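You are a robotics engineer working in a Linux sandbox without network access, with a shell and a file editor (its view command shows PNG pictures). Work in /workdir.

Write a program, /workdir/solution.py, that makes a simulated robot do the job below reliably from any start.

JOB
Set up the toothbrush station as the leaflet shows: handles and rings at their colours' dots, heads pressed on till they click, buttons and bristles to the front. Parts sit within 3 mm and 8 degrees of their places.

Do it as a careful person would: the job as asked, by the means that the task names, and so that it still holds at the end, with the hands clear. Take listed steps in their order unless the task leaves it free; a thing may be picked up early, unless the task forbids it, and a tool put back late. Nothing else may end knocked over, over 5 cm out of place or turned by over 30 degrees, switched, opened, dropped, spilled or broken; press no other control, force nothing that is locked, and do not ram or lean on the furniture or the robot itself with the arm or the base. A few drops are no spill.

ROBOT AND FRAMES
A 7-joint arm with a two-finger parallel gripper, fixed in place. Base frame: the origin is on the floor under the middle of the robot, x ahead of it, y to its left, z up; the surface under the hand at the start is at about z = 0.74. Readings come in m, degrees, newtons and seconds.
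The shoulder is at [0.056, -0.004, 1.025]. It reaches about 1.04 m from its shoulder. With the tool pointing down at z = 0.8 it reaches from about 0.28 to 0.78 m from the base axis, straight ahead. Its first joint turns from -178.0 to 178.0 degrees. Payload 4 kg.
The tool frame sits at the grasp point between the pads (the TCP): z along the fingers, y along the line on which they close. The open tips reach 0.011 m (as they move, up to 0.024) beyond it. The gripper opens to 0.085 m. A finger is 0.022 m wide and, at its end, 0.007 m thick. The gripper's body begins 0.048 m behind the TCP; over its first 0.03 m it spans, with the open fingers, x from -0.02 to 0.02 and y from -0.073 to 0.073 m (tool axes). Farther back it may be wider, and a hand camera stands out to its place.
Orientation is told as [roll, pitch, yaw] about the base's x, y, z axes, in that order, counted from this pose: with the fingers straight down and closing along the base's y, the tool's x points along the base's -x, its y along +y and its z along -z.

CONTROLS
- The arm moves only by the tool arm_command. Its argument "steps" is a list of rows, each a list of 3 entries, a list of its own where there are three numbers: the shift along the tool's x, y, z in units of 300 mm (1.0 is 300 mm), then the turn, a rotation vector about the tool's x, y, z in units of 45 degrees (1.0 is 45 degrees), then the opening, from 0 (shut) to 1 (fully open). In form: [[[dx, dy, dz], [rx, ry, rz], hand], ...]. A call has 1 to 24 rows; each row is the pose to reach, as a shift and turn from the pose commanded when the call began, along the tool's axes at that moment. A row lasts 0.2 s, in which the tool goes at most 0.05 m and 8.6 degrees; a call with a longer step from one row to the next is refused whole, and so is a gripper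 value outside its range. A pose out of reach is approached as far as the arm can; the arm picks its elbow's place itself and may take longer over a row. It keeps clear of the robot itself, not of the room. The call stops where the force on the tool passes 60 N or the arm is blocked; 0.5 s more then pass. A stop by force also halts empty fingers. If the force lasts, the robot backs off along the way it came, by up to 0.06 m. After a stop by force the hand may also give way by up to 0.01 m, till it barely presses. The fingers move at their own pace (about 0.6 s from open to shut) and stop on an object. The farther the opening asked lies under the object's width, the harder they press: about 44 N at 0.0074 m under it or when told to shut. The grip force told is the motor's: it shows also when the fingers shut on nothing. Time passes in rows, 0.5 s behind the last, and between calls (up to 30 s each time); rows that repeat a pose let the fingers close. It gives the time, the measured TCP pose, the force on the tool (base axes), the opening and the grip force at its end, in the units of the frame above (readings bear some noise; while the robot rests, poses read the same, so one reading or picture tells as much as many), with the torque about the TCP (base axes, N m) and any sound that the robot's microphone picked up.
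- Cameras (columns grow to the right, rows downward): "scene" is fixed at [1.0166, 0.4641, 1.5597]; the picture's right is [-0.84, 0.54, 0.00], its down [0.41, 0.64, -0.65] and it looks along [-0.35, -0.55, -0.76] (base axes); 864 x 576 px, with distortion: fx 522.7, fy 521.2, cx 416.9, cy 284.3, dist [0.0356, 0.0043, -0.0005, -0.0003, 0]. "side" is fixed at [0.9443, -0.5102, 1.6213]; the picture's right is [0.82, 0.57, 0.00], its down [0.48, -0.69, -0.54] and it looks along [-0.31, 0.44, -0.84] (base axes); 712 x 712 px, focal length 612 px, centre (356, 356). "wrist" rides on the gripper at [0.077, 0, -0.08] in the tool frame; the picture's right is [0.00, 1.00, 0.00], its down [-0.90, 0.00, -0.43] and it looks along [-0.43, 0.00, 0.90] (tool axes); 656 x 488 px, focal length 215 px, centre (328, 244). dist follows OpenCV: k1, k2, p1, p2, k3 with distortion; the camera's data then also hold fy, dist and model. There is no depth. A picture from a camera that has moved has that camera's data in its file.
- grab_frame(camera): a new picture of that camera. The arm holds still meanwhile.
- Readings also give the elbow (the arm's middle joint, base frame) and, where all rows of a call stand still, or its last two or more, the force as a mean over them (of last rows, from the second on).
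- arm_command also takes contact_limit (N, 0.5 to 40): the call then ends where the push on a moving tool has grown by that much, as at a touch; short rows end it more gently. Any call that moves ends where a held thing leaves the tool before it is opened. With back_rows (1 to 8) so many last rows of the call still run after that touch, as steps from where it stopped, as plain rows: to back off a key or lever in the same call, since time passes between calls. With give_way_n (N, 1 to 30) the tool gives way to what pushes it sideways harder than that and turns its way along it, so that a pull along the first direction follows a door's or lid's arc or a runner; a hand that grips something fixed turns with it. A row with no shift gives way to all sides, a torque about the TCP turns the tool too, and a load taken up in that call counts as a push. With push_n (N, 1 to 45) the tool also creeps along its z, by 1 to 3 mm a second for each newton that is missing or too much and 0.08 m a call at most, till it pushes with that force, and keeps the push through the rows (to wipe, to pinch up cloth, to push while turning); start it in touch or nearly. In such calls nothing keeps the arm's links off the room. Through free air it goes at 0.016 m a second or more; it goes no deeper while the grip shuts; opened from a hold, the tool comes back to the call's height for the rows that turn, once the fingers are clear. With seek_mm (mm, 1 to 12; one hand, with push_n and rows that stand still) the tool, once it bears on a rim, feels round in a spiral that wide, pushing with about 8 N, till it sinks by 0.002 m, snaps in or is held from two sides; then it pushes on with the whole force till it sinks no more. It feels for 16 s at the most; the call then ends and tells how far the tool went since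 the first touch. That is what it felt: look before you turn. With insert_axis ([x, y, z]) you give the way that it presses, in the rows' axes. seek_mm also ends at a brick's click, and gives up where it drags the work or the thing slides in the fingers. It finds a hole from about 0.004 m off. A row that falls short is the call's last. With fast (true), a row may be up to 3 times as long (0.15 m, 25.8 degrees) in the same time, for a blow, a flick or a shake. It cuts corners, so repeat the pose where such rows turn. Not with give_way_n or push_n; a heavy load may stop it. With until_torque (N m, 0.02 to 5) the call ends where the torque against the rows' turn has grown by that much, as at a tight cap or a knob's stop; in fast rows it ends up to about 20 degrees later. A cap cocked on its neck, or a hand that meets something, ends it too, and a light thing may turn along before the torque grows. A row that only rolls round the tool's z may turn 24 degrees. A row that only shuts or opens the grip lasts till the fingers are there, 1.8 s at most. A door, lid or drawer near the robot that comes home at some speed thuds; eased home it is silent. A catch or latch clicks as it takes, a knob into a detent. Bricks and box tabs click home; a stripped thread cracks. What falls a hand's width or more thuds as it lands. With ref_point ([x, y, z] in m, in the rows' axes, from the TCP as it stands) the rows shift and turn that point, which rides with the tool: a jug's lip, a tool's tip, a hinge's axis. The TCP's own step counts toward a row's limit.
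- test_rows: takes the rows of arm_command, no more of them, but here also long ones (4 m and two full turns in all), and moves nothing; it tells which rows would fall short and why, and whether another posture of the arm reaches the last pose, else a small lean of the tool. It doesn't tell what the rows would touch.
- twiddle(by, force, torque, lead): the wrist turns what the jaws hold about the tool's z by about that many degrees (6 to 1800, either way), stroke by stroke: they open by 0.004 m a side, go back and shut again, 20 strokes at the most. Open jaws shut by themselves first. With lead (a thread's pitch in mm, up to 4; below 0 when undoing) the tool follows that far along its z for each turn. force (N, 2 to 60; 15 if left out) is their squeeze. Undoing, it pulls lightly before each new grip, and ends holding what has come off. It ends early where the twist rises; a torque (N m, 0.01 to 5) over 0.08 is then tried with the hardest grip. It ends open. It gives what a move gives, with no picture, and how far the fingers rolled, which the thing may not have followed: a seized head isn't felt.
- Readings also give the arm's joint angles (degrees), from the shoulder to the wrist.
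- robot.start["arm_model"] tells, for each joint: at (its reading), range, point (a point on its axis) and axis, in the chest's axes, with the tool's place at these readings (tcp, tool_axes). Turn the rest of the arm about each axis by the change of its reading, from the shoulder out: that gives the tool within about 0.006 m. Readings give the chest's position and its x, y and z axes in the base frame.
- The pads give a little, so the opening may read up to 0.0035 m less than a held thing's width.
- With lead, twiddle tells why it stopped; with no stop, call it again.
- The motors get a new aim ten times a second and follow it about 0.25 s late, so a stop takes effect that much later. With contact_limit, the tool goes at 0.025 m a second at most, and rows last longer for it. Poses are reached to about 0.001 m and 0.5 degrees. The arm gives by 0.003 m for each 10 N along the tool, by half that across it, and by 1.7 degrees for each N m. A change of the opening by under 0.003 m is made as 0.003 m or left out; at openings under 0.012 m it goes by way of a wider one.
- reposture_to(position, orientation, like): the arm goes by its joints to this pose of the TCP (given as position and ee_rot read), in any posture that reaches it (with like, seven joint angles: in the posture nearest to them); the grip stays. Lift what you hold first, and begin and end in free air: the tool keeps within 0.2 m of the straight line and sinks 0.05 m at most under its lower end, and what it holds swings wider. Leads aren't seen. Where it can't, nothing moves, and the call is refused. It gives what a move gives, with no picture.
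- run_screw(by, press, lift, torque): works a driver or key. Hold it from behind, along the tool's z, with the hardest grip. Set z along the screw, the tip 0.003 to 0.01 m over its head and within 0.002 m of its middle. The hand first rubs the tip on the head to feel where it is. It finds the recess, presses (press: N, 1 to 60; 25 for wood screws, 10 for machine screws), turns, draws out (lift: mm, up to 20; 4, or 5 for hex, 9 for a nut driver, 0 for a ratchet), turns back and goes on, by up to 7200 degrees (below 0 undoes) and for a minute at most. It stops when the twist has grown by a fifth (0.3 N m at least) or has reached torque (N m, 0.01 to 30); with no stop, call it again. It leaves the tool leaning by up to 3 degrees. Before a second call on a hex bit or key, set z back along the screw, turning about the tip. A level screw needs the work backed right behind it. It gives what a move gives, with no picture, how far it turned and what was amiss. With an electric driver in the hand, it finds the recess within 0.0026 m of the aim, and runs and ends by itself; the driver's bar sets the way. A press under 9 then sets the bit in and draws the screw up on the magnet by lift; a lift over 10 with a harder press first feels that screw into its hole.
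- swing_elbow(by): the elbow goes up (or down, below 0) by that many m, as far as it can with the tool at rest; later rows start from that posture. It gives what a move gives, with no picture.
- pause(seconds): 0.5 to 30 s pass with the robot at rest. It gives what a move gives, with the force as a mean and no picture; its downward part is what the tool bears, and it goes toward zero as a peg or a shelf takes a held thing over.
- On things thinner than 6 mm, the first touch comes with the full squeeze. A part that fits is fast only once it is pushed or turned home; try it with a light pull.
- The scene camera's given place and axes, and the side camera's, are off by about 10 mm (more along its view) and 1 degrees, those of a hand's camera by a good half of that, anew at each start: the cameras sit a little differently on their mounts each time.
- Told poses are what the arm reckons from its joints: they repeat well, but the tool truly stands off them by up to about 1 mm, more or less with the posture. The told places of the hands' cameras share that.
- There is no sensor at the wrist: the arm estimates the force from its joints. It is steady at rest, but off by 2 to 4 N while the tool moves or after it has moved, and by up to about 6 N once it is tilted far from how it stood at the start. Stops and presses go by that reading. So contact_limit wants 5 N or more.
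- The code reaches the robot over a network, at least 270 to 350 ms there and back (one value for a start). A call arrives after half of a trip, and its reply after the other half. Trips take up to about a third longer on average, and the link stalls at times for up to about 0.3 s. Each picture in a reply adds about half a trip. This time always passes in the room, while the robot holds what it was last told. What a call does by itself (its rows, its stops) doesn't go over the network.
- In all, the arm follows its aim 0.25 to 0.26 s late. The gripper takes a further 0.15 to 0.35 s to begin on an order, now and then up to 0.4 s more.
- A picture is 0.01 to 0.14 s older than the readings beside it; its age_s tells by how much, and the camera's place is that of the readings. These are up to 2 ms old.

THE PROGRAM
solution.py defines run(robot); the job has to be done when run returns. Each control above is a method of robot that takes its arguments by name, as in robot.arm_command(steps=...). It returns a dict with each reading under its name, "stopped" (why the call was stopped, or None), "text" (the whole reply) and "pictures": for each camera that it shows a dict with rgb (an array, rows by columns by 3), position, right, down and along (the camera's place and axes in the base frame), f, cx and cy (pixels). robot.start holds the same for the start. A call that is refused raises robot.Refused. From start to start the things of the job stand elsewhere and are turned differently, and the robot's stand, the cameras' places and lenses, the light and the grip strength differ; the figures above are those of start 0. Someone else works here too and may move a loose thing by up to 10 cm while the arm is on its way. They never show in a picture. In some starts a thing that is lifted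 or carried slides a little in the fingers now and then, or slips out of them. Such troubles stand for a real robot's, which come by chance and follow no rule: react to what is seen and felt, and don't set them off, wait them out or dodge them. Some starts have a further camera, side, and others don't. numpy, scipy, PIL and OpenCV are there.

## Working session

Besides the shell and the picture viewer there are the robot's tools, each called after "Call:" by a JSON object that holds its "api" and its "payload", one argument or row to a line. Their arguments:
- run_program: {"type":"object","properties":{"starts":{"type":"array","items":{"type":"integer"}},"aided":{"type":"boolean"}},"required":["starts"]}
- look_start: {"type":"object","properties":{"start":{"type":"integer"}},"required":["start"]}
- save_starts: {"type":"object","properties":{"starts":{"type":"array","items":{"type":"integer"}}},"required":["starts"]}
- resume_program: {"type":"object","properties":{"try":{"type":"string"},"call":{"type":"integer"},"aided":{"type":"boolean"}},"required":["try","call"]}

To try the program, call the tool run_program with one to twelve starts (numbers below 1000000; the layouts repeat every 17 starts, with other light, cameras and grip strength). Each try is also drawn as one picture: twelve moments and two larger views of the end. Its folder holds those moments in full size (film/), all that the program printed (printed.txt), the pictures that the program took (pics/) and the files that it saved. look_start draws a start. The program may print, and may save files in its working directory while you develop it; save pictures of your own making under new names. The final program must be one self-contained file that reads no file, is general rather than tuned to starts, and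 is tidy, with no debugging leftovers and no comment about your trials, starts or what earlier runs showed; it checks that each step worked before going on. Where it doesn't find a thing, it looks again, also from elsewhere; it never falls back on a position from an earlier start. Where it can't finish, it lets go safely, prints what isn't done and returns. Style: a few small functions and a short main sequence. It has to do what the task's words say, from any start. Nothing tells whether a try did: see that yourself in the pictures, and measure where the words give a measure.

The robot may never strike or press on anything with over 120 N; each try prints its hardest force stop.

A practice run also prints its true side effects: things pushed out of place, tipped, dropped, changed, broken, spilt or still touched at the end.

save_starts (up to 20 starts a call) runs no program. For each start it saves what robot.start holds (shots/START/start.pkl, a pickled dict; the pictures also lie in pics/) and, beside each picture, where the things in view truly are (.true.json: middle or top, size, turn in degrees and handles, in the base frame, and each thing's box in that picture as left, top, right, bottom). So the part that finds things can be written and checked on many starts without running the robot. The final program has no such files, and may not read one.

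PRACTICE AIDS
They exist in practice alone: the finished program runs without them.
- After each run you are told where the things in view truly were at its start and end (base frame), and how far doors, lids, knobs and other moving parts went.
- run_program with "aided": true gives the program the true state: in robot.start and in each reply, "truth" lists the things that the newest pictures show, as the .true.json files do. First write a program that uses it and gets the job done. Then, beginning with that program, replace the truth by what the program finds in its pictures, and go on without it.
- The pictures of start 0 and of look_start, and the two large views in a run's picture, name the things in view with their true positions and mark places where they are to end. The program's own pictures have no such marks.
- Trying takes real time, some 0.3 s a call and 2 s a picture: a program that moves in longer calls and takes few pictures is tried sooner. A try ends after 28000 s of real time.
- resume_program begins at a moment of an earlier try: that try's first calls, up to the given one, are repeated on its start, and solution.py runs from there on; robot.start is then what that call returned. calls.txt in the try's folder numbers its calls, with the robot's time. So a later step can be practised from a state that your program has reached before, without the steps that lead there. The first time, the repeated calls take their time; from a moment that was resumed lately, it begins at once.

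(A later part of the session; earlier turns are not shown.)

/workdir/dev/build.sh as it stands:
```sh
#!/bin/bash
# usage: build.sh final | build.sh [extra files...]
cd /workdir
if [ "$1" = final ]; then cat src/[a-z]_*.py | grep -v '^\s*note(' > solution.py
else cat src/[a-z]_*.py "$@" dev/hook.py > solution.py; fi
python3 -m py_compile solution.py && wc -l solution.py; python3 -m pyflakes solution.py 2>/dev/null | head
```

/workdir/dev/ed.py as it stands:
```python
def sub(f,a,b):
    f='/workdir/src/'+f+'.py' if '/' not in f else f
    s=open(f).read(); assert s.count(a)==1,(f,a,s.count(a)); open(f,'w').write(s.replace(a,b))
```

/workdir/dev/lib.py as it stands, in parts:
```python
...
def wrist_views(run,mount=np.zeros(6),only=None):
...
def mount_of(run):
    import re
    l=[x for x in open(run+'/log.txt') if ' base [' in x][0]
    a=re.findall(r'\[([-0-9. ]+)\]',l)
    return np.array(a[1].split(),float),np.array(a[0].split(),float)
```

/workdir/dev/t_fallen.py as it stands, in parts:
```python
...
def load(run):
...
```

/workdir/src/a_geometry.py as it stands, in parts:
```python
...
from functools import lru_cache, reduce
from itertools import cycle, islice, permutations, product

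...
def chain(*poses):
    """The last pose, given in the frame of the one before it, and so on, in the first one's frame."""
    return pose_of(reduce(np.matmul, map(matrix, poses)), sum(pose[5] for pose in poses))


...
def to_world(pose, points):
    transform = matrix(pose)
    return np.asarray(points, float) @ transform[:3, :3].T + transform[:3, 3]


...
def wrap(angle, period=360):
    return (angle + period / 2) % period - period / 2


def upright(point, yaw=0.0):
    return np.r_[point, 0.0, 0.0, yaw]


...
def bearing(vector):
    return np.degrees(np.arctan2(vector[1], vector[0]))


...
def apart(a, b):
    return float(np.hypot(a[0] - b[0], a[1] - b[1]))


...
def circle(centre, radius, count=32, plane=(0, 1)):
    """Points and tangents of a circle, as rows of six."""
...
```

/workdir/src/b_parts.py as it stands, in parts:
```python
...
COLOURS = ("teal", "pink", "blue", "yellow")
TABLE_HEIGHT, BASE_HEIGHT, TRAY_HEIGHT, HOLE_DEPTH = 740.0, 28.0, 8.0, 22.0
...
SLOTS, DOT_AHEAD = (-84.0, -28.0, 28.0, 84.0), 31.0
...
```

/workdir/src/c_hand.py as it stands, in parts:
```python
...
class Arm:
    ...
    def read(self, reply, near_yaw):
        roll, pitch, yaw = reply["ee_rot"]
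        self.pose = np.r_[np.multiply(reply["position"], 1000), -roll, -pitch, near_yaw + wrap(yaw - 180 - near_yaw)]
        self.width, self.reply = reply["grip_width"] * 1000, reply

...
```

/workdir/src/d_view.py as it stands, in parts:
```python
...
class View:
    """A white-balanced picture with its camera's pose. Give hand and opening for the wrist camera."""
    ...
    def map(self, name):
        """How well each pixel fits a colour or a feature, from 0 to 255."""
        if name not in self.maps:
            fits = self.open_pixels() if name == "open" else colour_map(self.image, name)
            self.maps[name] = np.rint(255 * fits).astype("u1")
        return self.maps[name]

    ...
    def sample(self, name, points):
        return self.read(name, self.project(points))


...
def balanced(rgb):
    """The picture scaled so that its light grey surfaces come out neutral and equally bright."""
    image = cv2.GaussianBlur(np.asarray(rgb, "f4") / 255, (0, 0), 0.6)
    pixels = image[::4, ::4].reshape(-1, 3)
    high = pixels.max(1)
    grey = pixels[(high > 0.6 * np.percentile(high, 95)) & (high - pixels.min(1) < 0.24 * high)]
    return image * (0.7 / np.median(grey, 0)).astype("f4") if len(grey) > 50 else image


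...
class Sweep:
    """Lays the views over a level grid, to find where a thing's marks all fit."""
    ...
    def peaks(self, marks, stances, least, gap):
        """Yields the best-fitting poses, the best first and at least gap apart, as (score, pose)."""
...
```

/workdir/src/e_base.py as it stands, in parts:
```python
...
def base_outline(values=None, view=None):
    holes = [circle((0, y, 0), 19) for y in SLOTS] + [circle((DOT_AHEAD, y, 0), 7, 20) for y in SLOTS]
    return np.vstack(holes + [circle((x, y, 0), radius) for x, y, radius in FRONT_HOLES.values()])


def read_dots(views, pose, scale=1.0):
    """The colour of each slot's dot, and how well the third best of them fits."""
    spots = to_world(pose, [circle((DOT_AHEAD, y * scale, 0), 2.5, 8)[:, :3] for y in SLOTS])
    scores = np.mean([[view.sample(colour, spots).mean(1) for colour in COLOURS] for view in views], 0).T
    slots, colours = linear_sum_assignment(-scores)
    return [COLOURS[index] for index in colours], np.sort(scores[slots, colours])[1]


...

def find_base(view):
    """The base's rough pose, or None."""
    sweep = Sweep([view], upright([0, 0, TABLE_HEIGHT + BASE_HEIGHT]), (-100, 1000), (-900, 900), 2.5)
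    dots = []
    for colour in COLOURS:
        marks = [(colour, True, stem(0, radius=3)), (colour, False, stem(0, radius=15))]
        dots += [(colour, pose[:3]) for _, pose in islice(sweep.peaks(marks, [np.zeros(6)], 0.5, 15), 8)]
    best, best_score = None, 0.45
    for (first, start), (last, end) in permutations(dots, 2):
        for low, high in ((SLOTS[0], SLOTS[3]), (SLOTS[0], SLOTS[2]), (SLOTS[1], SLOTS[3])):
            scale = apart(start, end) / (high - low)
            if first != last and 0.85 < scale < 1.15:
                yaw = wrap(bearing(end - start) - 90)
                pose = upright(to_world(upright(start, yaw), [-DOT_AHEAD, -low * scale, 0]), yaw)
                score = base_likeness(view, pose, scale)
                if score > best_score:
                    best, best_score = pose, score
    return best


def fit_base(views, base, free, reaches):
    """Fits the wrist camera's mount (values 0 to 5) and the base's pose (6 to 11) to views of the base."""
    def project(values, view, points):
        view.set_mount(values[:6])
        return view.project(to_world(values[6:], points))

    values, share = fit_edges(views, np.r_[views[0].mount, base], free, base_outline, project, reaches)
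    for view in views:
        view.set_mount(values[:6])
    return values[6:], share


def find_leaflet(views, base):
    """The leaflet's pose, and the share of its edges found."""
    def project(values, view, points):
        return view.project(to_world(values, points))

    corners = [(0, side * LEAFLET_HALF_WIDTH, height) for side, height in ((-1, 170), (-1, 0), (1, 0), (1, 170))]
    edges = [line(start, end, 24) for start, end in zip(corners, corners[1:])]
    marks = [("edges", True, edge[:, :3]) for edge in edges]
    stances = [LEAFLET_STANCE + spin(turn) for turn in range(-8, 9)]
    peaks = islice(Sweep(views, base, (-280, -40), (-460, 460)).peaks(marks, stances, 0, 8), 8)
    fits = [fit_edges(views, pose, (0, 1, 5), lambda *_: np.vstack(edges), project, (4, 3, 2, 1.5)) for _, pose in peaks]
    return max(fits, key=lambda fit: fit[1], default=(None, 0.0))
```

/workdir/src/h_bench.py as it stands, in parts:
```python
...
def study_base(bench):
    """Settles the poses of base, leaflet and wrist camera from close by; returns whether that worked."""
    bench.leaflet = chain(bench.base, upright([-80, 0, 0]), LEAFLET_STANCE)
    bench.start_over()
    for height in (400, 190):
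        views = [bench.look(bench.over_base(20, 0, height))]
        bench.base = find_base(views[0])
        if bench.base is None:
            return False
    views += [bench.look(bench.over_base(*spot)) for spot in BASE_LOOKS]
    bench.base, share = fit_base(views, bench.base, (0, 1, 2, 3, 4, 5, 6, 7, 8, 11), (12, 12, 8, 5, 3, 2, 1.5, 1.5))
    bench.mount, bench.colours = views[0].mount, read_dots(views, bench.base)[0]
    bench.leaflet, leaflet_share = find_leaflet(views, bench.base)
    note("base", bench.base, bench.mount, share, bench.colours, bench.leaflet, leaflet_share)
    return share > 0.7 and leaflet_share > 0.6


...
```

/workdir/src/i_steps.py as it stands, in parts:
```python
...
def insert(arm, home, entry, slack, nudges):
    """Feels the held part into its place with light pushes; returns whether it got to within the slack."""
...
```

View /workdir/v/a.png

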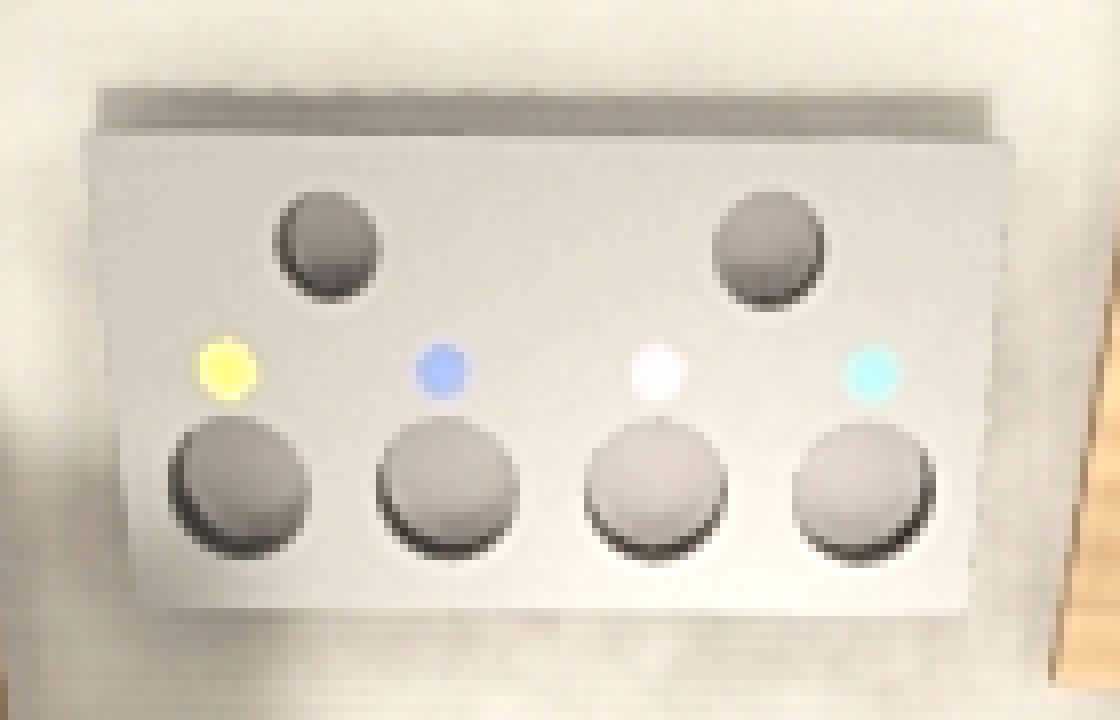

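Call:
{"api": "save_starts", "payload": {
  "starts": [300,301,302,303,304,305,306,307,308,309,310,311,312,313,314,315,316,317,318,319]
}}

```text
shots/300: start.pkl, pics/000_scene.true.json, pics/000_wrist.true.json, pics/000_side.true.json
shots/301: start.pkl, pics/000_scene.true.json, pics/000_wrist.true.json, pics/000_side.true.json
shots/302: start.pkl, pics/000_scene.true.json, pics/000_wrist.true.json, pics/000_side.true.json
shots/303: start.pkl, pics/000_scene.true.json, pics/000_wrist.true.json, pics/000_side.true.json
shots/304: start.pkl, pics/000_scene.true.json, pics/000_wrist.true.json, pics/000_side.true.json
shots/305: start.pkl, pics/000_scene.true.json, pics/000_wrist.true.json, pics/000_side.true.json
shots/306: start.pkl, pics/000_scene.true.json, pics/000_wrist.true.json, pics/000_side.true.json
shots/307: start.pkl, pics/000_scene.true.json, pics/000_wrist.true.json, pics/000_side.true.json
shots/308: start.pkl, pics/000_scene.true.json, pics/000_wrist.true.json, pics/000_side.true.json
shots/309: start.pkl, pics/000_scene.true.json, pics/000_wrist.true.json, pics/000_side.true.json
shots/310: start.pkl, pics/000_scene.true.json, pics/000_wrist.true.json, pics/000_side.true.json
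shots/311: start.pkl, pics/000_scene.true.json, pics/000_wrist.true.json, pics/000_side.true.json
shots/312: start.pkl, pics/000_scene.true.json, pics/000_wrist.true.json, pics/000_side.true.json
shots/313: start.pkl, pics/000_scene.true.json, pics/000_wrist.true.json, pics/000_side.true.json
shots/314: start.pkl, pics/000_scene.true.json, pics/000_wrist.true.json, pics/000_side.true.json
shots/315: start.pkl, pics/000_scene.true.json, pics/000_wrist.true.json, pics/000_side.true.json
shots/316: start.pkl, pics/000_scene.true.json, pics/000_wrist.true.json, pics/000_side.true.json
shots/317: start.pkl, pics/000_scene.true.json, pics/000_wrist.true.json, pics/000_side.true.json
shots/318: start.pkl, pics/000_scene.true.json, pics/000_wrist.true.json, pics/000_side.true.json
shots/319: start.pkl, pics/000_scene.true.json, pics/000_wrist.true.json, pics/000_side.true.json
```

```bash
cd /workdir; ls shots; du -sh shots; df -h /workdir | tail -1; cat dev/t_base.py
```

```text
0
1
10
11
12
13
14
15
16
2
3
300
301
302
303
304
305
306
307
308
309
310
311
312
313
314
315
316
317
318
319
4
5
6
7
8
9
211M	shots
/dev/vda        252G  5.2G   76G   7% /
from lib import *
import time
for s in range(17):
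    st=pickle.load(open(f'../shots/{s}/start.pkl','rb')); o=[]
    for c in ('scene','side'):
        t=time.time(); b=find_base(View(st['pictures'][c]),768); o.append(None if b is None else b[[0,1,5]].round(1))
    print(s,*o,round(time.time()-t,2))
```

Call:
{"api": "save_starts", "payload": {
  "starts": [320,321,322,323,324,325,326,327,328,329,330,331,332,333,334,335,336,337,338,339]
}}

```text
shots/320: start.pkl, pics/000_scene.true.json, pics/000_wrist.true.json, pics/000_side.true.json
shots/321: start.pkl, pics/000_scene.true.json, pics/000_wrist.true.json, pics/000_side.true.json
shots/322: start.pkl, pics/000_scene.true.json, pics/000_wrist.true.json, pics/000_side.true.json
shots/323: start.pkl, pics/000_scene.true.json, pics/000_wrist.true.json, pics/000_side.true.json
shots/324: start.pkl, pics/000_scene.true.json, pics/000_wrist.true.json, pics/000_side.true.json
shots/325: start.pkl, pics/000_scene.true.json, pics/000_wrist.true.json, pics/000_side.true.json
shots/326: start.pkl, pics/000_scene.true.json, pics/000_wrist.true.json, pics/000_side.true.json
shots/327: start.pkl, pics/000_scene.true.json, pics/000_wrist.true.json, pics/000_side.true.json
shots/328: start.pkl, pics/000_scene.true.json, pics/000_wrist.true.json, pics/000_side.true.json
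shots/329: start.pkl, pics/000_scene.true.json, pics/000_wrist.true.json, pics/000_side.true.json
shots/330: start.pkl, pics/000_scene.true.json, pics/000_wrist.true.json, pics/000_side.true.json
shots/331: start.pkl, pics/000_scene.true.json, pics/000_wrist.true.json, pics/000_side.true.json
shots/332: start.pkl, pics/000_scene.true.json, pics/000_wrist.true.json, pics/000_side.true.json
shots/333: start.pkl, pics/000_scene.true.json, pics/000_wrist.true.json, pics/000_side.true.json
shots/334: start.pkl, pics/000_scene.true.json, pics/000_wrist.true.json, pics/000_side.true.json
shots/335: start.pkl, pics/000_scene.true.json, pics/000_wrist.true.json, pics/000_side.true.json
shots/336: start.pkl, pics/000_scene.true.json, pics/000_wrist.true.json, pics/000_side.true.json
shots/337: start.pkl, pics/000_scene.true.json, pics/000_wrist.true.json, pics/000_side.true.json
shots/338: start.pkl, pics/000_scene.true.json, pics/000_wrist.true.json, pics/000_side.true.json
shots/339: start.pkl, pics/000_scene.true.json, pics/000_wrist.true.json, pics/000_side.true.json
```

Call:
{"api": "save_starts", "payload": {
  "starts": [340,341,342,343,344,345,346,347,348,349,350,351,352,353,354,355,356,357,358,359]
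}}

```text
shots/340: start.pkl, pics/000_scene.true.json, pics/000_wrist.true.json, pics/000_side.true.json
shots/341: start.pkl, pics/000_scene.true.json, pics/000_wrist.true.json, pics/000_side.true.json
shots/342: start.pkl, pics/000_scene.true.json, pics/000_wrist.true.json, pics/000_side.true.json
shots/343: start.pkl, pics/000_scene.true.json, pics/000_wrist.true.json, pics/000_side.true.json
shots/344: start.pkl, pics/000_scene.true.json, pics/000_wrist.true.json, pics/000_side.true.json
shots/345: start.pkl, pics/000_scene.true.json, pics/000_wrist.true.json, pics/000_side.true.json
shots/346: start.pkl, pics/000_scene.true.json, pics/000_wrist.true.json, pics/000_side.true.json
shots/347: start.pkl, pics/000_scene.true.json, pics/000_wrist.true.json, pics/000_side.true.json
shots/348: start.pkl, pics/000_scene.true.json, pics/000_wrist.true.json, pics/000_side.true.json
shots/349: start.pkl, pics/000_scene.true.json, pics/000_wrist.true.json, pics/000_side.true.json
shots/350: start.pkl, pics/000_scene.true.json, pics/000_wrist.true.json, pics/000_side.true.json
shots/351: start.pkl, pics/000_scene.true.json, pics/000_wrist.true.json, pics/000_side.true.json
shots/352: start.pkl, pics/000_scene.true.json, pics/000_wrist.true.json, pics/000_side.true.json
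shots/353: start.pkl, pics/000_scene.true.json, pics/000_wrist.true.json, pics/000_side.true.json
shots/354: start.pkl, pics/000_scene.true.json, pics/000_wrist.true.json, pics/000_side.true.json
shots/355: start.pkl, pics/000_scene.true.json, pics/000_wrist.true.json, pics/000_side.true.json
shots/356: start.pkl, pics/000_scene.true.json, pics/000_wrist.true.json, pics/000_side.true.json
shots/357: start.pkl, pics/000_scene.true.json, pics/000_wrist.true.json, pics/000_side.true.json
shots/358: start.pkl, pics/000_scene.true.json, pics/000_wrist.true.json, pics/000_side.true.json
shots/359: start.pkl, pics/000_scene.true.json, pics/000_wrist.true.json, pics/000_side.true.json
```

Call:
{"api": "save_starts", "payload": {
  "starts": [360,361,362,363,364,365,366,367,368,369,370,371,372,373,374,375,376,377,378,379]
}}

```text
shots/360: start.pkl, pics/000_scene.true.json, pics/000_wrist.true.json, pics/000_side.true.json
shots/361: start.pkl, pics/000_scene.true.json, pics/000_wrist.true.json, pics/000_side.true.json
shots/362: start.pkl, pics/000_scene.true.json, pics/000_wrist.true.json, pics/000_side.true.json
shots/363: start.pkl, pics/000_scene.true.json, pics/000_wrist.true.json, pics/000_side.true.json
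shots/364: start.pkl, pics/000_scene.true.json, pics/000_wrist.true.json, pics/000_side.true.json
shots/365: start.pkl, pics/000_scene.true.json, pics/000_wrist.true.json, pics/000_side.true.json
shots/366: start.pkl, pics/000_scene.true.json, pics/000_wrist.true.json, pics/000_side.true.json
shots/367: start.pkl, pics/000_scene.true.json, pics/000_wrist.true.json, pics/000_side.true.json
shots/368: start.pkl, pics/000_scene.true.json, pics/000_wrist.true.json, pics/000_side.true.json
shots/369: start.pkl, pics/000_scene.true.json, pics/000_wrist.true.json, pics/000_side.true.json
shots/370: start.pkl, pics/000_scene.true.json, pics/000_wrist.true.json, pics/000_side.true.json
shots/371: start.pkl, pics/000_scene.true.json, pics/000_wrist.true.json, pics/000_side.true.json
shots/372: start.pkl, pics/000_scene.true.json, pics/000_wrist.true.json, pics/000_side.true.json
shots/373: start.pkl, pics/000_scene.true.json, pics/000_wrist.true.json, pics/000_side.true.json
shots/374: start.pkl, pics/000_scene.true.json, pics/000_wrist.true.json, pics/000_side.true.json
shots/375: start.pkl, pics/000_scene.true.json, pics/000_wrist.true.json, pics/000_side.true.json
shots/376: start.pkl, pics/000_scene.true.json, pics/000_wrist.true.json, pics/000_side.true.json
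shots/377: start.pkl, pics/000_scene.true.json, pics/000_wrist.true.json, pics/000_side.true.json
shots/378: start.pkl, pics/000_scene.true.json, pics/000_wrist.true.json, pics/000_side.true.json
shots/379: start.pkl, pics/000_scene.true.json, pics/000_wrist.true.json, pics/000_side.true.json
```

Call:
{"api": "save_starts", "payload": {
  "starts": [380,381,382,383,384,385,386,387,388,389,390,391,392,393,394,395,396,397,398,217]
}}

```text
shots/380: start.pkl, pics/000_scene.true.json, pics/000_wrist.true.json, pics/000_side.true.json
shots/381: start.pkl, pics/000_scene.true.json, pics/000_wrist.true.json, pics/000_side.true.json
shots/382: start.pkl, pics/000_scene.true.json, pics/000_wrist.true.json, pics/000_side.true.json
shots/383: start.pkl, pics/000_scene.true.json, pics/000_wrist.true.json, pics/000_side.true.json
shots/384: start.pkl, pics/000_scene.true.json, pics/000_wrist.true.json, pics/000_side.true.json
shots/385: start.pkl, pics/000_scene.true.json, pics/000_wrist.true.json, pics/000_side.true.json
shots/386: start.pkl, pics/000_scene.true.json, pics/000_wrist.true.json, pics/000_side.true.json
shots/387: start.pkl, pics/000_scene.true.json, pics/000_wrist.true.json, pics/000_side.true.json
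shots/388: start.pkl, pics/000_scene.true.json, pics/000_wrist.true.json, pics/000_side.true.json
shots/389: start.pkl, pics/000_scene.true.json, pics/000_wrist.true.json, pics/000_side.true.json
shots/390: start.pkl, pics/000_scene.true.json, pics/000_wrist.true.json, pics/000_side.true.json
shots/391: start.pkl, pics/000_scene.true.json, pics/000_wrist.true.json, pics/000_side.true.json
shots/392: start.pkl, pics/000_scene.true.json, pics/000_wrist.true.json, pics/000_side.true.json
shots/393: start.pkl, pics/000_scene.true.json, pics/000_wrist.true.json, pics/000_side.true.json
shots/394: start.pkl, pics/000_scene.true.json, pics/000_wrist.true.json, pics/000_side.true.json
shots/395: start.pkl, pics/000_scene.true.json, pics/000_wrist.true.json, pics/000_side.true.json
shots/396: start.pkl, pics/000_scene.true.json, pics/000_wrist.true.json, pics/000_side.true.json
shots/397: start.pkl, pics/000_scene.true.json, pics/000_wrist.true.json, pics/000_side.true.json
shots/398: start.pkl, pics/000_scene.true.json, pics/000_wrist.true.json, pics/000_side.true.json
shots/217: start.pkl, pics/000_scene.true.json, pics/000_wrist.true.json, pics/000_side.true.json
```

```bash
cd /workdir; cat > dev/t_light.py <<'E'
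exec(open('/workdir/dev/lib.py').read())
rows=[]
for d in glob.glob('/workdir/shots/*'):
    s=int(d.split('/')[-1]); st=pickle.load(open(d+'/start.pkl','rb'))
    im=st['pictures']['wrist']['rgb'].astype('f4')/255
    px=im[::2,::2].reshape(-1,3); high=px.max(1)
    grey=px[(high>0.6*np.percentile(high,95))&(high-px.min(1)<0.24*high)]
    g=np.median(grey,0); clip=(high>0.985).mean()
    gray=cv2.cvtColor(im,cv2.COLOR_RGB2GRAY)
    noise=np.median(np.abs(cv2.Laplacian(gray,-1)))*255
    sharp=np.percentile(np.abs(cv2.Laplacian(gray,-1)),99.5)*255
    rows.append((s,*g,clip,noise,sharp,len(st['pictures'])))
rows=np.array(rows); np.save('/workdir/dev/light.npy',rows)
for name,key in (('clip',rows[:,4]),('level',rows[:,2]),('cast',rows[:,1]/rows[:,3]),('noise',rows[:,5]),('sharp',rows[:,6])):
    o=np.argsort(key); print(name,'low',[(int(rows[i,0]),round(key[i],2)) for i in o[:6]],'\n   high',[(int(rows[i,0]),round(key[i],2)) for i in o[-8:]],'median',np.median(key).round(2), '217:',key[rows[:,0]==217])
print(Counter(rows[:,7]))
E
python3 dev/t_light.py | sed 's/np.float64//g'
```

```text
clip low [(3, (0.0)), (396, (0.0)), (381, (0.0)), (341, (0.0)), (318, (0.0)), (363, (0.0))] 
   high [(313, (0.01)), (337, (0.01)), (359, (0.01)), (355, (0.01)), (380, (0.01)), (357, (0.03)), (333, (0.04)), (217, (0.05))] median 0.0 217: [0.04529438]
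level low [(328, (0.55)), (368, (0.56)), (305, (0.57)), (336, (0.57)), (8, (0.58)), (12, (0.58))] 
   high [(15, (0.78)), (380, (0.79)), (359, (0.8)), (395, (0.81)), (357, (0.81)), (337, (0.82)), (333, (0.82)), (217, (0.88))] median 0.68 217: [0.87843138]
cast low [(396, (0.97)), (370, (0.99)), (394, (0.99)), (381, (1.01)), (324, (1.01)), (378, (1.02))] 
   high [(368, (1.2)), (382, (1.2)), (316, (1.2)), (327, (1.2)), (332, (1.22)), (330, (1.22)), (398, (1.25)), (306, (1.26))] median 1.12 217: [1.11004784]
noise low [(328, (1.83)), (384, (1.87)), (338, (1.99)), (310, (2.0)), (14, (2.01)), (320, (2.07))] 
   high [(330, (5.81)), (321, (5.85)), (307, (5.87)), (4, (6.05)), (335, (6.1)), (345, (6.11)), (379, (6.22)), (313, (6.56))] median 3.36 217: [2.52700114]
sharp low [(329, (36.95)), (384, (38.4)), (381, (39.6)), (7, (40.6)), (326, (41.33)), (392, (42.63))] 
   high [(301, (224.84)), (369, (225.66)), (322, (232.93)), (367, (244.67)), (312, (246.68)), (351, (252.81)), (313, (267.39)), (393, (273.56))] median 94.41 217: [126.15128326]
Counter({(3.0): 117})
```

```bash
cd /workdir; cp -r src src_021; cat dev/ed.py; python3 - <<'E'
import sys; sys.path.insert(0,'dev')
from ed import sub
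s=open('src/e_base.py').read()
a=s.index('def read_dots'); b=s.index('def fit_base'); c=s.index('def find_leaflet')
fit=s[b:c]
new=fit+'''def find_base(view):
    """The base's rough pose, from pairs of its holes and then its whole outline, or None."""
    sweep = Sweep([view], upright([0, 0, TABLE_HEIGHT + BASE_HEIGHT]), (-100, 1000), (-900, 900))
    marks = [("edges", True, circle(0, 19)[:, :3]), ("edges", False, circle(0, 26)[:, :3])]
    holes = [pose[:3] for _, pose in islice(sweep.peaks(marks, [np.zeros(6)], 0.2, 15), 24)]
    guesses = [chain(upright((start + end) / 2, wrap(bearing(end - start) - 90)), upright([0, -(low + high) / 2, 0]))
               for (start, end), (low, high) in product(permutations(holes, 2), combinations(SLOTS, 2))
               if abs(apart(start, end) / (high - low) - 1) < 0.08]
    guesses.sort(key=lambda pose: -view.sample("edges", to_world(pose, base_outline()[:, :3])).mean())
    fits = [fit_base([view], pose, (6, 7, 8, 11), (3, 2, 1.5, 1.5)) for pose in guesses[:24]]
    note("find_base", sorted([round(float(fit[1]), 2) for fit in fits]))
    pose, share = max(fits, key=lambda fit: fit[1], default=(None, 0.0))
    return upright(np.r_[pose[:2], sweep.frame[2]], pose[5]) if share > 0.7 else None


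def read_dots(views, base):
    """The colour of each slot's dot."""
    spots = to_world(base, [circle((DOT_AHEAD, y, 0), 2.5, 8)[:, :3] for y in SLOTS])
    scores = np.mean([[view.sample(colour, spots).mean(1) for colour in COLOURS] for view in views], 0).T
    note("dots", scores)
    return [COLOURS[index] for index in linear_sum_assignment(-scores)[1]]


'''
open('src/e_base.py','w').write(s[:a]+new+s[c:])
sub('src/a_geometry.py','import cycle,','import combinations, cycle,')
sub('src/h_bench.py','read_dots(views, bench.base)[0]','read_dots(views, bench.base)')
sub('src/d_view.py','''    return image * (0.7 / np.median(grey, 0)).astype("f4") if len(grey) > 50 else image''',
'''    gains = 0.7 / np.median(grey, 0) if len(grey) > 50 else np.ones(3)
    return np.minimum(image * gains, gains.min()).astype("f4")''')
sub('src/d_view.py','come out neutral and equally bright."""','come out neutral and equally bright; glare stays white."""')
E
cat > dev/t_base.py <<'E'
exec(open('/workdir/dev/lib.py').read())
import time
last=[]
def note(*a): last[:]=a
B={}
for d in glob.glob('/workdir/runs/01[123]_*')+glob.glob('/workdir/runs/021_*')+glob.glob('/workdir/runs/009_*'):
    try: B[int(d.split('start')[-1])%17]=mount_of(d)[1]
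    except Exception as e: pass
part=int(sys.argv[1])
for s in sorted(int(d.split('/')[-1]) for d in glob.glob('/workdir/shots/*'))[part::2]:
    st=pickle.load(open(f'/workdir/shots/{s}/start.pkl','rb')); o=[]
    for c in ('scene','side'):
        t=time.time(); b=find_base(View(st['pictures'][c])); sh=last[1]
        e=None if b is None else (b-B[s%17])[[0,1,5]].round(0).tolist()
        o.append((e,sh[-1:] , [x for x in sh if x<0.7][-1:]))
    print(s,*o,round(time.time()-t,2),flush=True)
E
(python3 dev/t_base.py 0 > dev/o1.txt 2>&1 & python3 dev/t_base.py 1 > dev/o2.txt 2>&1; wait); head -5 dev/o1.txt; cat dev/o1.txt dev/o2.txt | grep -c .; grep -h None dev/o1.txt dev/o2.txt | head -40
```

```text
def sub(f,a,b):
    f='/workdir/src/'+f+'.py' if '/' not in f else f
    s=open(f).read(); assert s.count(a)==1,(f,a,s.count(a)); open(f,'w').write(s.replace(a,b))
0 ([5.0, 12.0, -0.0], [1.0], [0.69]) ([5.0, 1.0, -0.0], [1.0], [0.65]) 0.31
2 ([4.0, 9.0, -0.0], [1.0], [0.65]) ([1.0, -1.0, -0.0], [1.0], [0.65]) 0.3
4 ([-2.0, -18.0, 0.0], [0.99], [0.68]) ([-6.0, 3.0, -1.0], [1.0], [0.69]) 0.29
6 ([3.0, -1.0, -0.0], [1.0], [0.69]) ([-3.0, 1.0, 0.0], [1.0], [0.66]) 0.29
8 ([25.0, -1.0, 2.0], [0.99], [0.63]) ([7.0, -13.0, 0.0], [1.0], [0.67]) 0.31
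117
312 (None, [0.61], [0.61]) ([13.0, -10.0, 0.0], [1.0], [0.68]) 0.3
398 (None, [0.63], [0.63]) ([-7.0, 6.0, -0.0], [1.0], [0.67]) 0.33
347 (None, [0.68], [0.68]) ([10.0, 8.0, 0.0], [1.0], [0.63]) 0.32
373 (None, [0.55], [0.55]) ([3.0, -15.0, 1.0], [1.0], [0.68]) 0.32
```

```bash
cd /workdir; cat dev/o1.txt dev/o2.txt | python3 -c "
import sys,re
for l in sys.stdin:
    for e,b in re.findall(r'\((\[[^]]*\]|None), \[([0-9.]*)\]',l):
        if e=='None' or float(b)<0.95 or max(map(abs,eval(e)))>30: print(l.strip()); break
"; python3 - <<'E'
import cv2,numpy as np
ims=[cv2.resize(cv2.imread(f'/workdir/shots/{s}/pics/000_scene.png'),(720,480)) for s in (312,398,347,373)]
cv2.imwrite('/workdir/v/a.png',np.vstack([np.hstack(ims[:2]),np.hstack(ims[2:])]))
E
```

```text
302 ([-13.0, 31.0, -1.0], [0.99], [0.65]) ([-9.0, -1.0, 0.0], [1.0], [0.64]) 0.31
312 (None, [0.61], [0.61]) ([13.0, -10.0, 0.0], [1.0], [0.68]) 0.3
340 ([-4.0, -1.0, 0.0], [0.99], [0.68]) ([38.0, 7.0, 1.0], [0.86], [0.61]) 0.33
346 ([-8.0, -20.0, 0.0], [0.73], [0.65]) ([1.0, 11.0, 0.0], [1.0], [0.68]) 0.32
360 ([-6.0, 34.0, -0.0], [0.93], [0.64]) ([10.0, 4.0, 0.0], [0.98], [0.6]) 0.31
376 ([17.0, 15.0, 0.0], [0.92], [0.61]) ([-7.0, 6.0, -0.0], [1.0], [0.65]) 0.3
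380 ([43.0, -15.0, 1.0], [1.0], [0.67]) ([-1.0, 12.0, 0.0], [1.0], [0.67]) 0.3
398 (None, [0.63], [0.63]) ([-7.0, 6.0, -0.0], [1.0], [0.67]) 0.33
3 ([-48.0, -8.0, 1.0], [1.0], [0.67]) ([-9.0, 7.0, 0.0], [1.0], [0.66]) 0.32
303 ([21.0, -4.0, -0.0], [0.89], [0.57]) ([-7.0, -0.0, 0.0], [1.0], [0.67]) 0.32
321 ([-9.0, 26.0, -1.0], [0.85], [0.61]) ([-14.0, -3.0, 0.0], [1.0], [0.65]) 0.34
347 (None, [0.68], [0.68]) ([10.0, 8.0, 0.0], [1.0], [0.63]) 0.32
369 ([4.0, 6.0, -1.0], [0.99], [0.65]) ([18.0, 15.0, -1.0], [0.79], [0.57]) 0.33
371 ([-12.0, -33.0, 1.0], [0.71], [0.68]) ([-6.0, -5.0, 0.0], [1.0], [0.66]) 0.32
373 (None, [0.55], [0.55]) ([3.0, -15.0, 1.0], [1.0], [0.68]) 0.32
```

View /workdir/v/a.png

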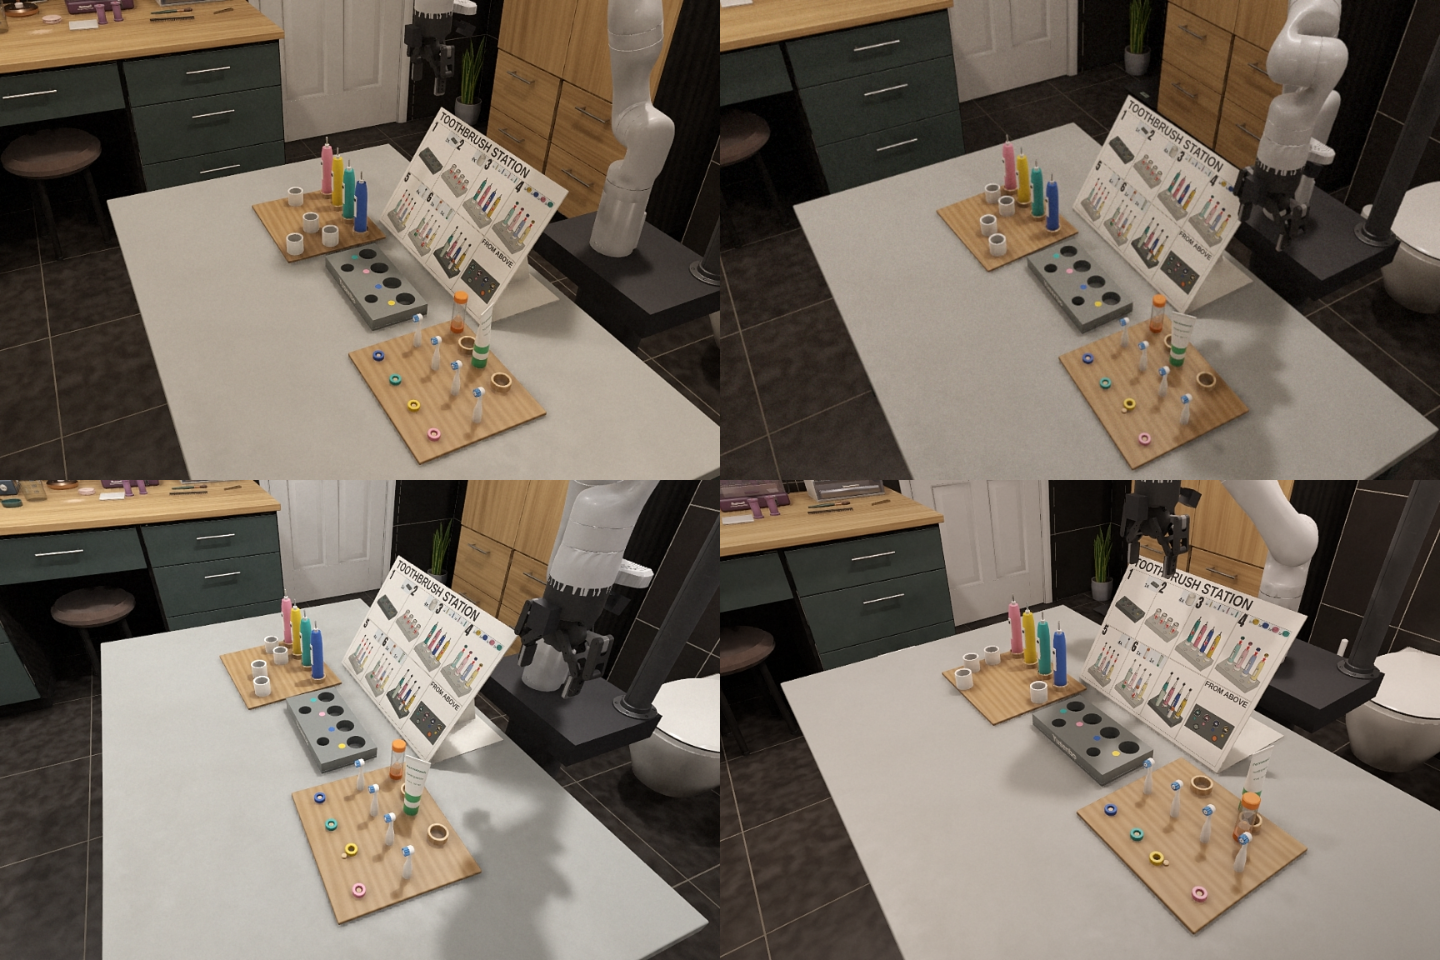

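```bash
cd /workdir; cat > dev/t_base2.py <<'E'
exec(open('/workdir/dev/lib.py').read())
import time
def note(*a): pass
B={}
for d in glob.glob('/workdir/runs/01[123]_*')+glob.glob('/workdir/runs/021_*')+glob.glob('/workdir/runs/009_*'):
    try: B[int(d.split('start')[-1])%17]=mount_of(d)[1]
    except Exception as e: pass
for s,c in ((312,'scene'),(398,'scene'),(347,'scene'),(373,'scene'),(371,'scene'),(346,'scene'),(369,'side'),(321,'scene'),(0,'scene')):
    view=View(pickle.load(open(f'/workdir/shots/{s}/start.pkl','rb'))['pictures'][c])
    sweep = Sweep([view], upright([0, 0, TABLE_HEIGHT + BASE_HEIGHT]), (-100, 1000), (-900, 900))
    best=max((fit_base([view],B[s%17]+[x,y,0,0,0,0],(6,7,8,11),(3,2,1.5,1.5)) for x in range(-48,49,6) for y in range(-48,49,6)),key=lambda f:f[1])
    true=to_world(best[0],[(0,y,0) for y in SLOTS]); true=view.eye+(true-view.eye)*((768-view.eye[2])/(true[:,2:]-view.eye[2]))
    o=[]
    for marks in ([("edges", True, circle(0, 19)[:, :3]), ("edges", False, circle(0, 26)[:, :3])],[("edges", True, circle(0, 19)[:, :3]), ("edges", False, circle(0, 28)[:, :3])],[("edges", True, circle(0, 19)[:, :3]), ("edges", False, circle(0, 28)[:, :3]), ("edges", False, circle(0, 6)[:, :3])]):
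        pk=list(islice(sweep.peaks(marks,[np.zeros(6)],0.05,15),200))
        o.append([next(((i,round(float(v),2)) for i,(v,p) in enumerate(pk) if apart(p,t)<4),None) for t in true])
    print(s,round(best[1],2),*o,sep='\n   ')
E
python3 dev/t_base2.py
```

```text
312
   0.61
   [None, (1, 0.82), (3, 0.77), (0, 0.84)]
   [None, (0, 0.81), (1, 0.76), (2, 0.76)]
   [(3, 0.55), (1, 0.61), (0, 0.67), None]
398
   0.62
   [(3, 0.8), (0, 0.87), (1, 0.85), (2, 0.83)]
   [None, (0, 0.86), (1, 0.84), (3, 0.74)]
   [(11, 0.37), (1, 0.42), (2, 0.4), None]
347
   0.71
   [(3, 0.7), (2, 0.78), (1, 0.81), (0, 0.86)]
   [(3, 0.8), (1, 0.88), (0, 0.88), (2, 0.86)]
   [(1, 0.67), (0, 0.68), (2, 0.65), (3, 0.56)]
373
   0.6
   [(3, 0.75), (2, 0.78), (0, 0.81), None]
   [(2, 0.83), (0, 0.88), (1, 0.87), (3, 0.81)]
   [(1, 0.8), (0, 0.84), (2, 0.77), (3, 0.73)]
371
   0.81
   [(2, 0.74), (3, 0.71), (1, 0.78), (0, 0.83)]
   [(1, 0.84), (3, 0.82), (2, 0.84), (0, 0.87)]
   [(1, 0.79), (3, 0.69), (2, 0.76), (0, 0.79)]
346
   0.73
   [(3, 0.76), (2, 0.79), (0, 0.88), (1, 0.84)]
   [(3, 0.78), (2, 0.81), (0, 0.88), (1, 0.82)]
   [(2, 0.62), (5, 0.44), (0, 0.74), (1, 0.72)]
369
   0.81
   [(1, 0.87), (0, 0.87), (2, 0.86), (3, 0.86)]
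   [(2, 0.86), (0, 0.9), (1, 0.89), (3, 0.81)]
   [(1, 0.73), (0, 0.73), (2, 0.64), None]
321
   0.85
   [(2, 0.78), (1, 0.84), (0, 0.86), (3, 0.78)]
   [None, (0, 0.84), (1, 0.81), (3, 0.73)]
   [None, (0, 0.75), (1, 0.71), None]
0
   1.0
   [(3, 0.87), (1, 0.89), (0, 0.9), (2, 0.87)]
   [(2, 0.85), (1, 0.89), (0, 0.89), (3, 0.82)]
   [(137, 0.3), (76, 0.31), (136, 0.3), None]
```

```bash
cd /workdir; python3 - <<'E'
import sys; sys.path.insert(0,'dev')
from ed import sub
sub('e_base','fit_base([view], pose, (6, 7, 8, 11), (3, 2, 1.5, 1.5)) for pose in guesses[:24]','fit_base([view], pose, range(6, 12), (4, 3, 2, 1.5, 1.5)) for pose in guesses[:24]')
sub('e_base','0.2, 15), 24)','0.2, 15), 16)')
sub('e_base','if share > 0.7 else','if share > 0.8 else')
E
sed -i 's/x<0.7/x<0.8/' dev/t_base.py
(python3 dev/t_base.py 0 > dev/o1.txt 2>&1 & python3 dev/t_base.py 1 > dev/o2.txt 2>&1; wait); cat dev/o1.txt dev/o2.txt | python3 -c "
import sys,re
for l in sys.stdin:
    for e,b in re.findall(r'\((\[[^]]*\]|None), \[([0-9.]*)\]',l):
        if e=='None' or float(b)<0.95 or max(map(abs,eval(e)))>30: print(l.strip()); break
"
```

```text
16 ([32.0, 5.0, 1.0], [0.99], [0.68]) ([7.0, -8.0, -0.0], [1.0], [0.67]) 0.34
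302 ([-9.0, 38.0, -1.0], [0.99], [0.66]) ([-12.0, 2.0, -0.0], [1.0], [0.68]) 0.32
340 ([-5.0, -3.0, 0.0], [0.99], [0.67]) ([40.0, 9.0, 0.0], [0.96], [0.7]) 0.37
360 ([-2.0, 42.0, -1.0], [1.0], [0.68]) ([6.0, 11.0, -0.0], [0.99], [0.61]) 0.35
372 ([-6.0, -31.0, 1.0], [0.99], [0.65]) ([4.0, -8.0, 1.0], [1.0], [0.67]) 0.39
380 ([42.0, -17.0, 1.0], [1.0], [0.71]) ([-2.0, 12.0, 0.0], [1.0], [0.66]) 0.41
382 ([-4.0, -26.0, 1.0], [1.0], [0.68]) ([32.0, 13.0, 0.0], [1.0], [0.71]) 0.37
3 ([-49.0, -6.0, 1.0], [1.0], [0.67]) ([-9.0, 7.0, -0.0], [1.0], [0.7]) 0.34
351 ([18.0, -7.0, 1.0], [0.99], [0.72]) ([-32.0, -19.0, 0.0], [1.0], [0.69]) 0.36
357 ([-31.0, 14.0, -1.0], [0.99], [0.67]) ([12.0, 12.0, -0.0], [0.97], [0.68]) 0.35
369 ([4.0, 6.0, -0.0], [0.99], [0.68]) ([22.0, 15.0, -1.0], [0.94], [0.65]) 0.35
371 ([-12.0, -33.0, 2.0], [0.97], [0.63]) ([-5.0, -6.0, 0.0], [1.0], [0.65]) 0.37
373 ([-13.0, -16.0, 2.0], [0.88], [0.58]) ([3.0, -15.0, 1.0], [1.0], [0.69]) 0.38
```

```bash
cd /workdir; cat > dev/t_base3.py <<'E'
exec(open('/workdir/dev/lib.py').read())
last=[]
def note(*a): last[:]=a
part=int(sys.argv[1])
for d in sorted(glob.glob('/workdir/runs/01[1237]_*')+glob.glob('/workdir/runs/021_*'))[part::2]:
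    try: B=mount_of(d)[1]
    except Exception as e: B=upright([543,-80,768])
    try: views=wrist_views(d,only=range(7 if '217' in d else 2))
    except Exception as e: print(d,'x'); continue
    o=[]
    for v in views[:7]:
        if v is None: continue
        b=find_base(v); sh=last[1]
        o.append((None if b is None else (b-B)[[0,1,5]].round(0).tolist(),sh[-1:],[x for x in sh if x<0.8][-1:]))
    print(d[-12:],*o,flush=True)
E
(python3 dev/t_base3.py 0 > dev/o1.txt 2>&1 & python3 dev/t_base3.py 1 > dev/o2.txt 2>&1; wait); cat dev/o1.txt dev/o2.txt | python3 -c "
import sys,re
n=0
for l in sys.stdin:
    n+=1
    for e,b in re.findall(r'\((\[[^]]*\]|None), \[([0-9.]*)\]',l):
        if e=='None' or float(b)<0.95 or max(map(abs,eval(e)))>20: print(l.strip()); break
print(n)
"; grep 217 dev/o?.txt
```

```text
46
dev/o1.txt:021_start217 ([2.0, 3.0, -0.0], [0.99], [0.66]) ([-2.0, -4.0, -1.0], [0.97], [0.71]) ([2.0, 2.0, -0.0], [1.0], [0.64]) ([2.0, 2.0, -0.0], [1.0], [0.62]) ([6.0, 3.0, -0.0], [1.0], [0.64]) ([-0.0, -8.0, -0.0], [0.99], [0.68]) ([1.0, -2.0, 0.0], [0.99], [0.64])
```

```bash
cd /workdir; dev/build.sh
```

```text
1521 solution.py
```

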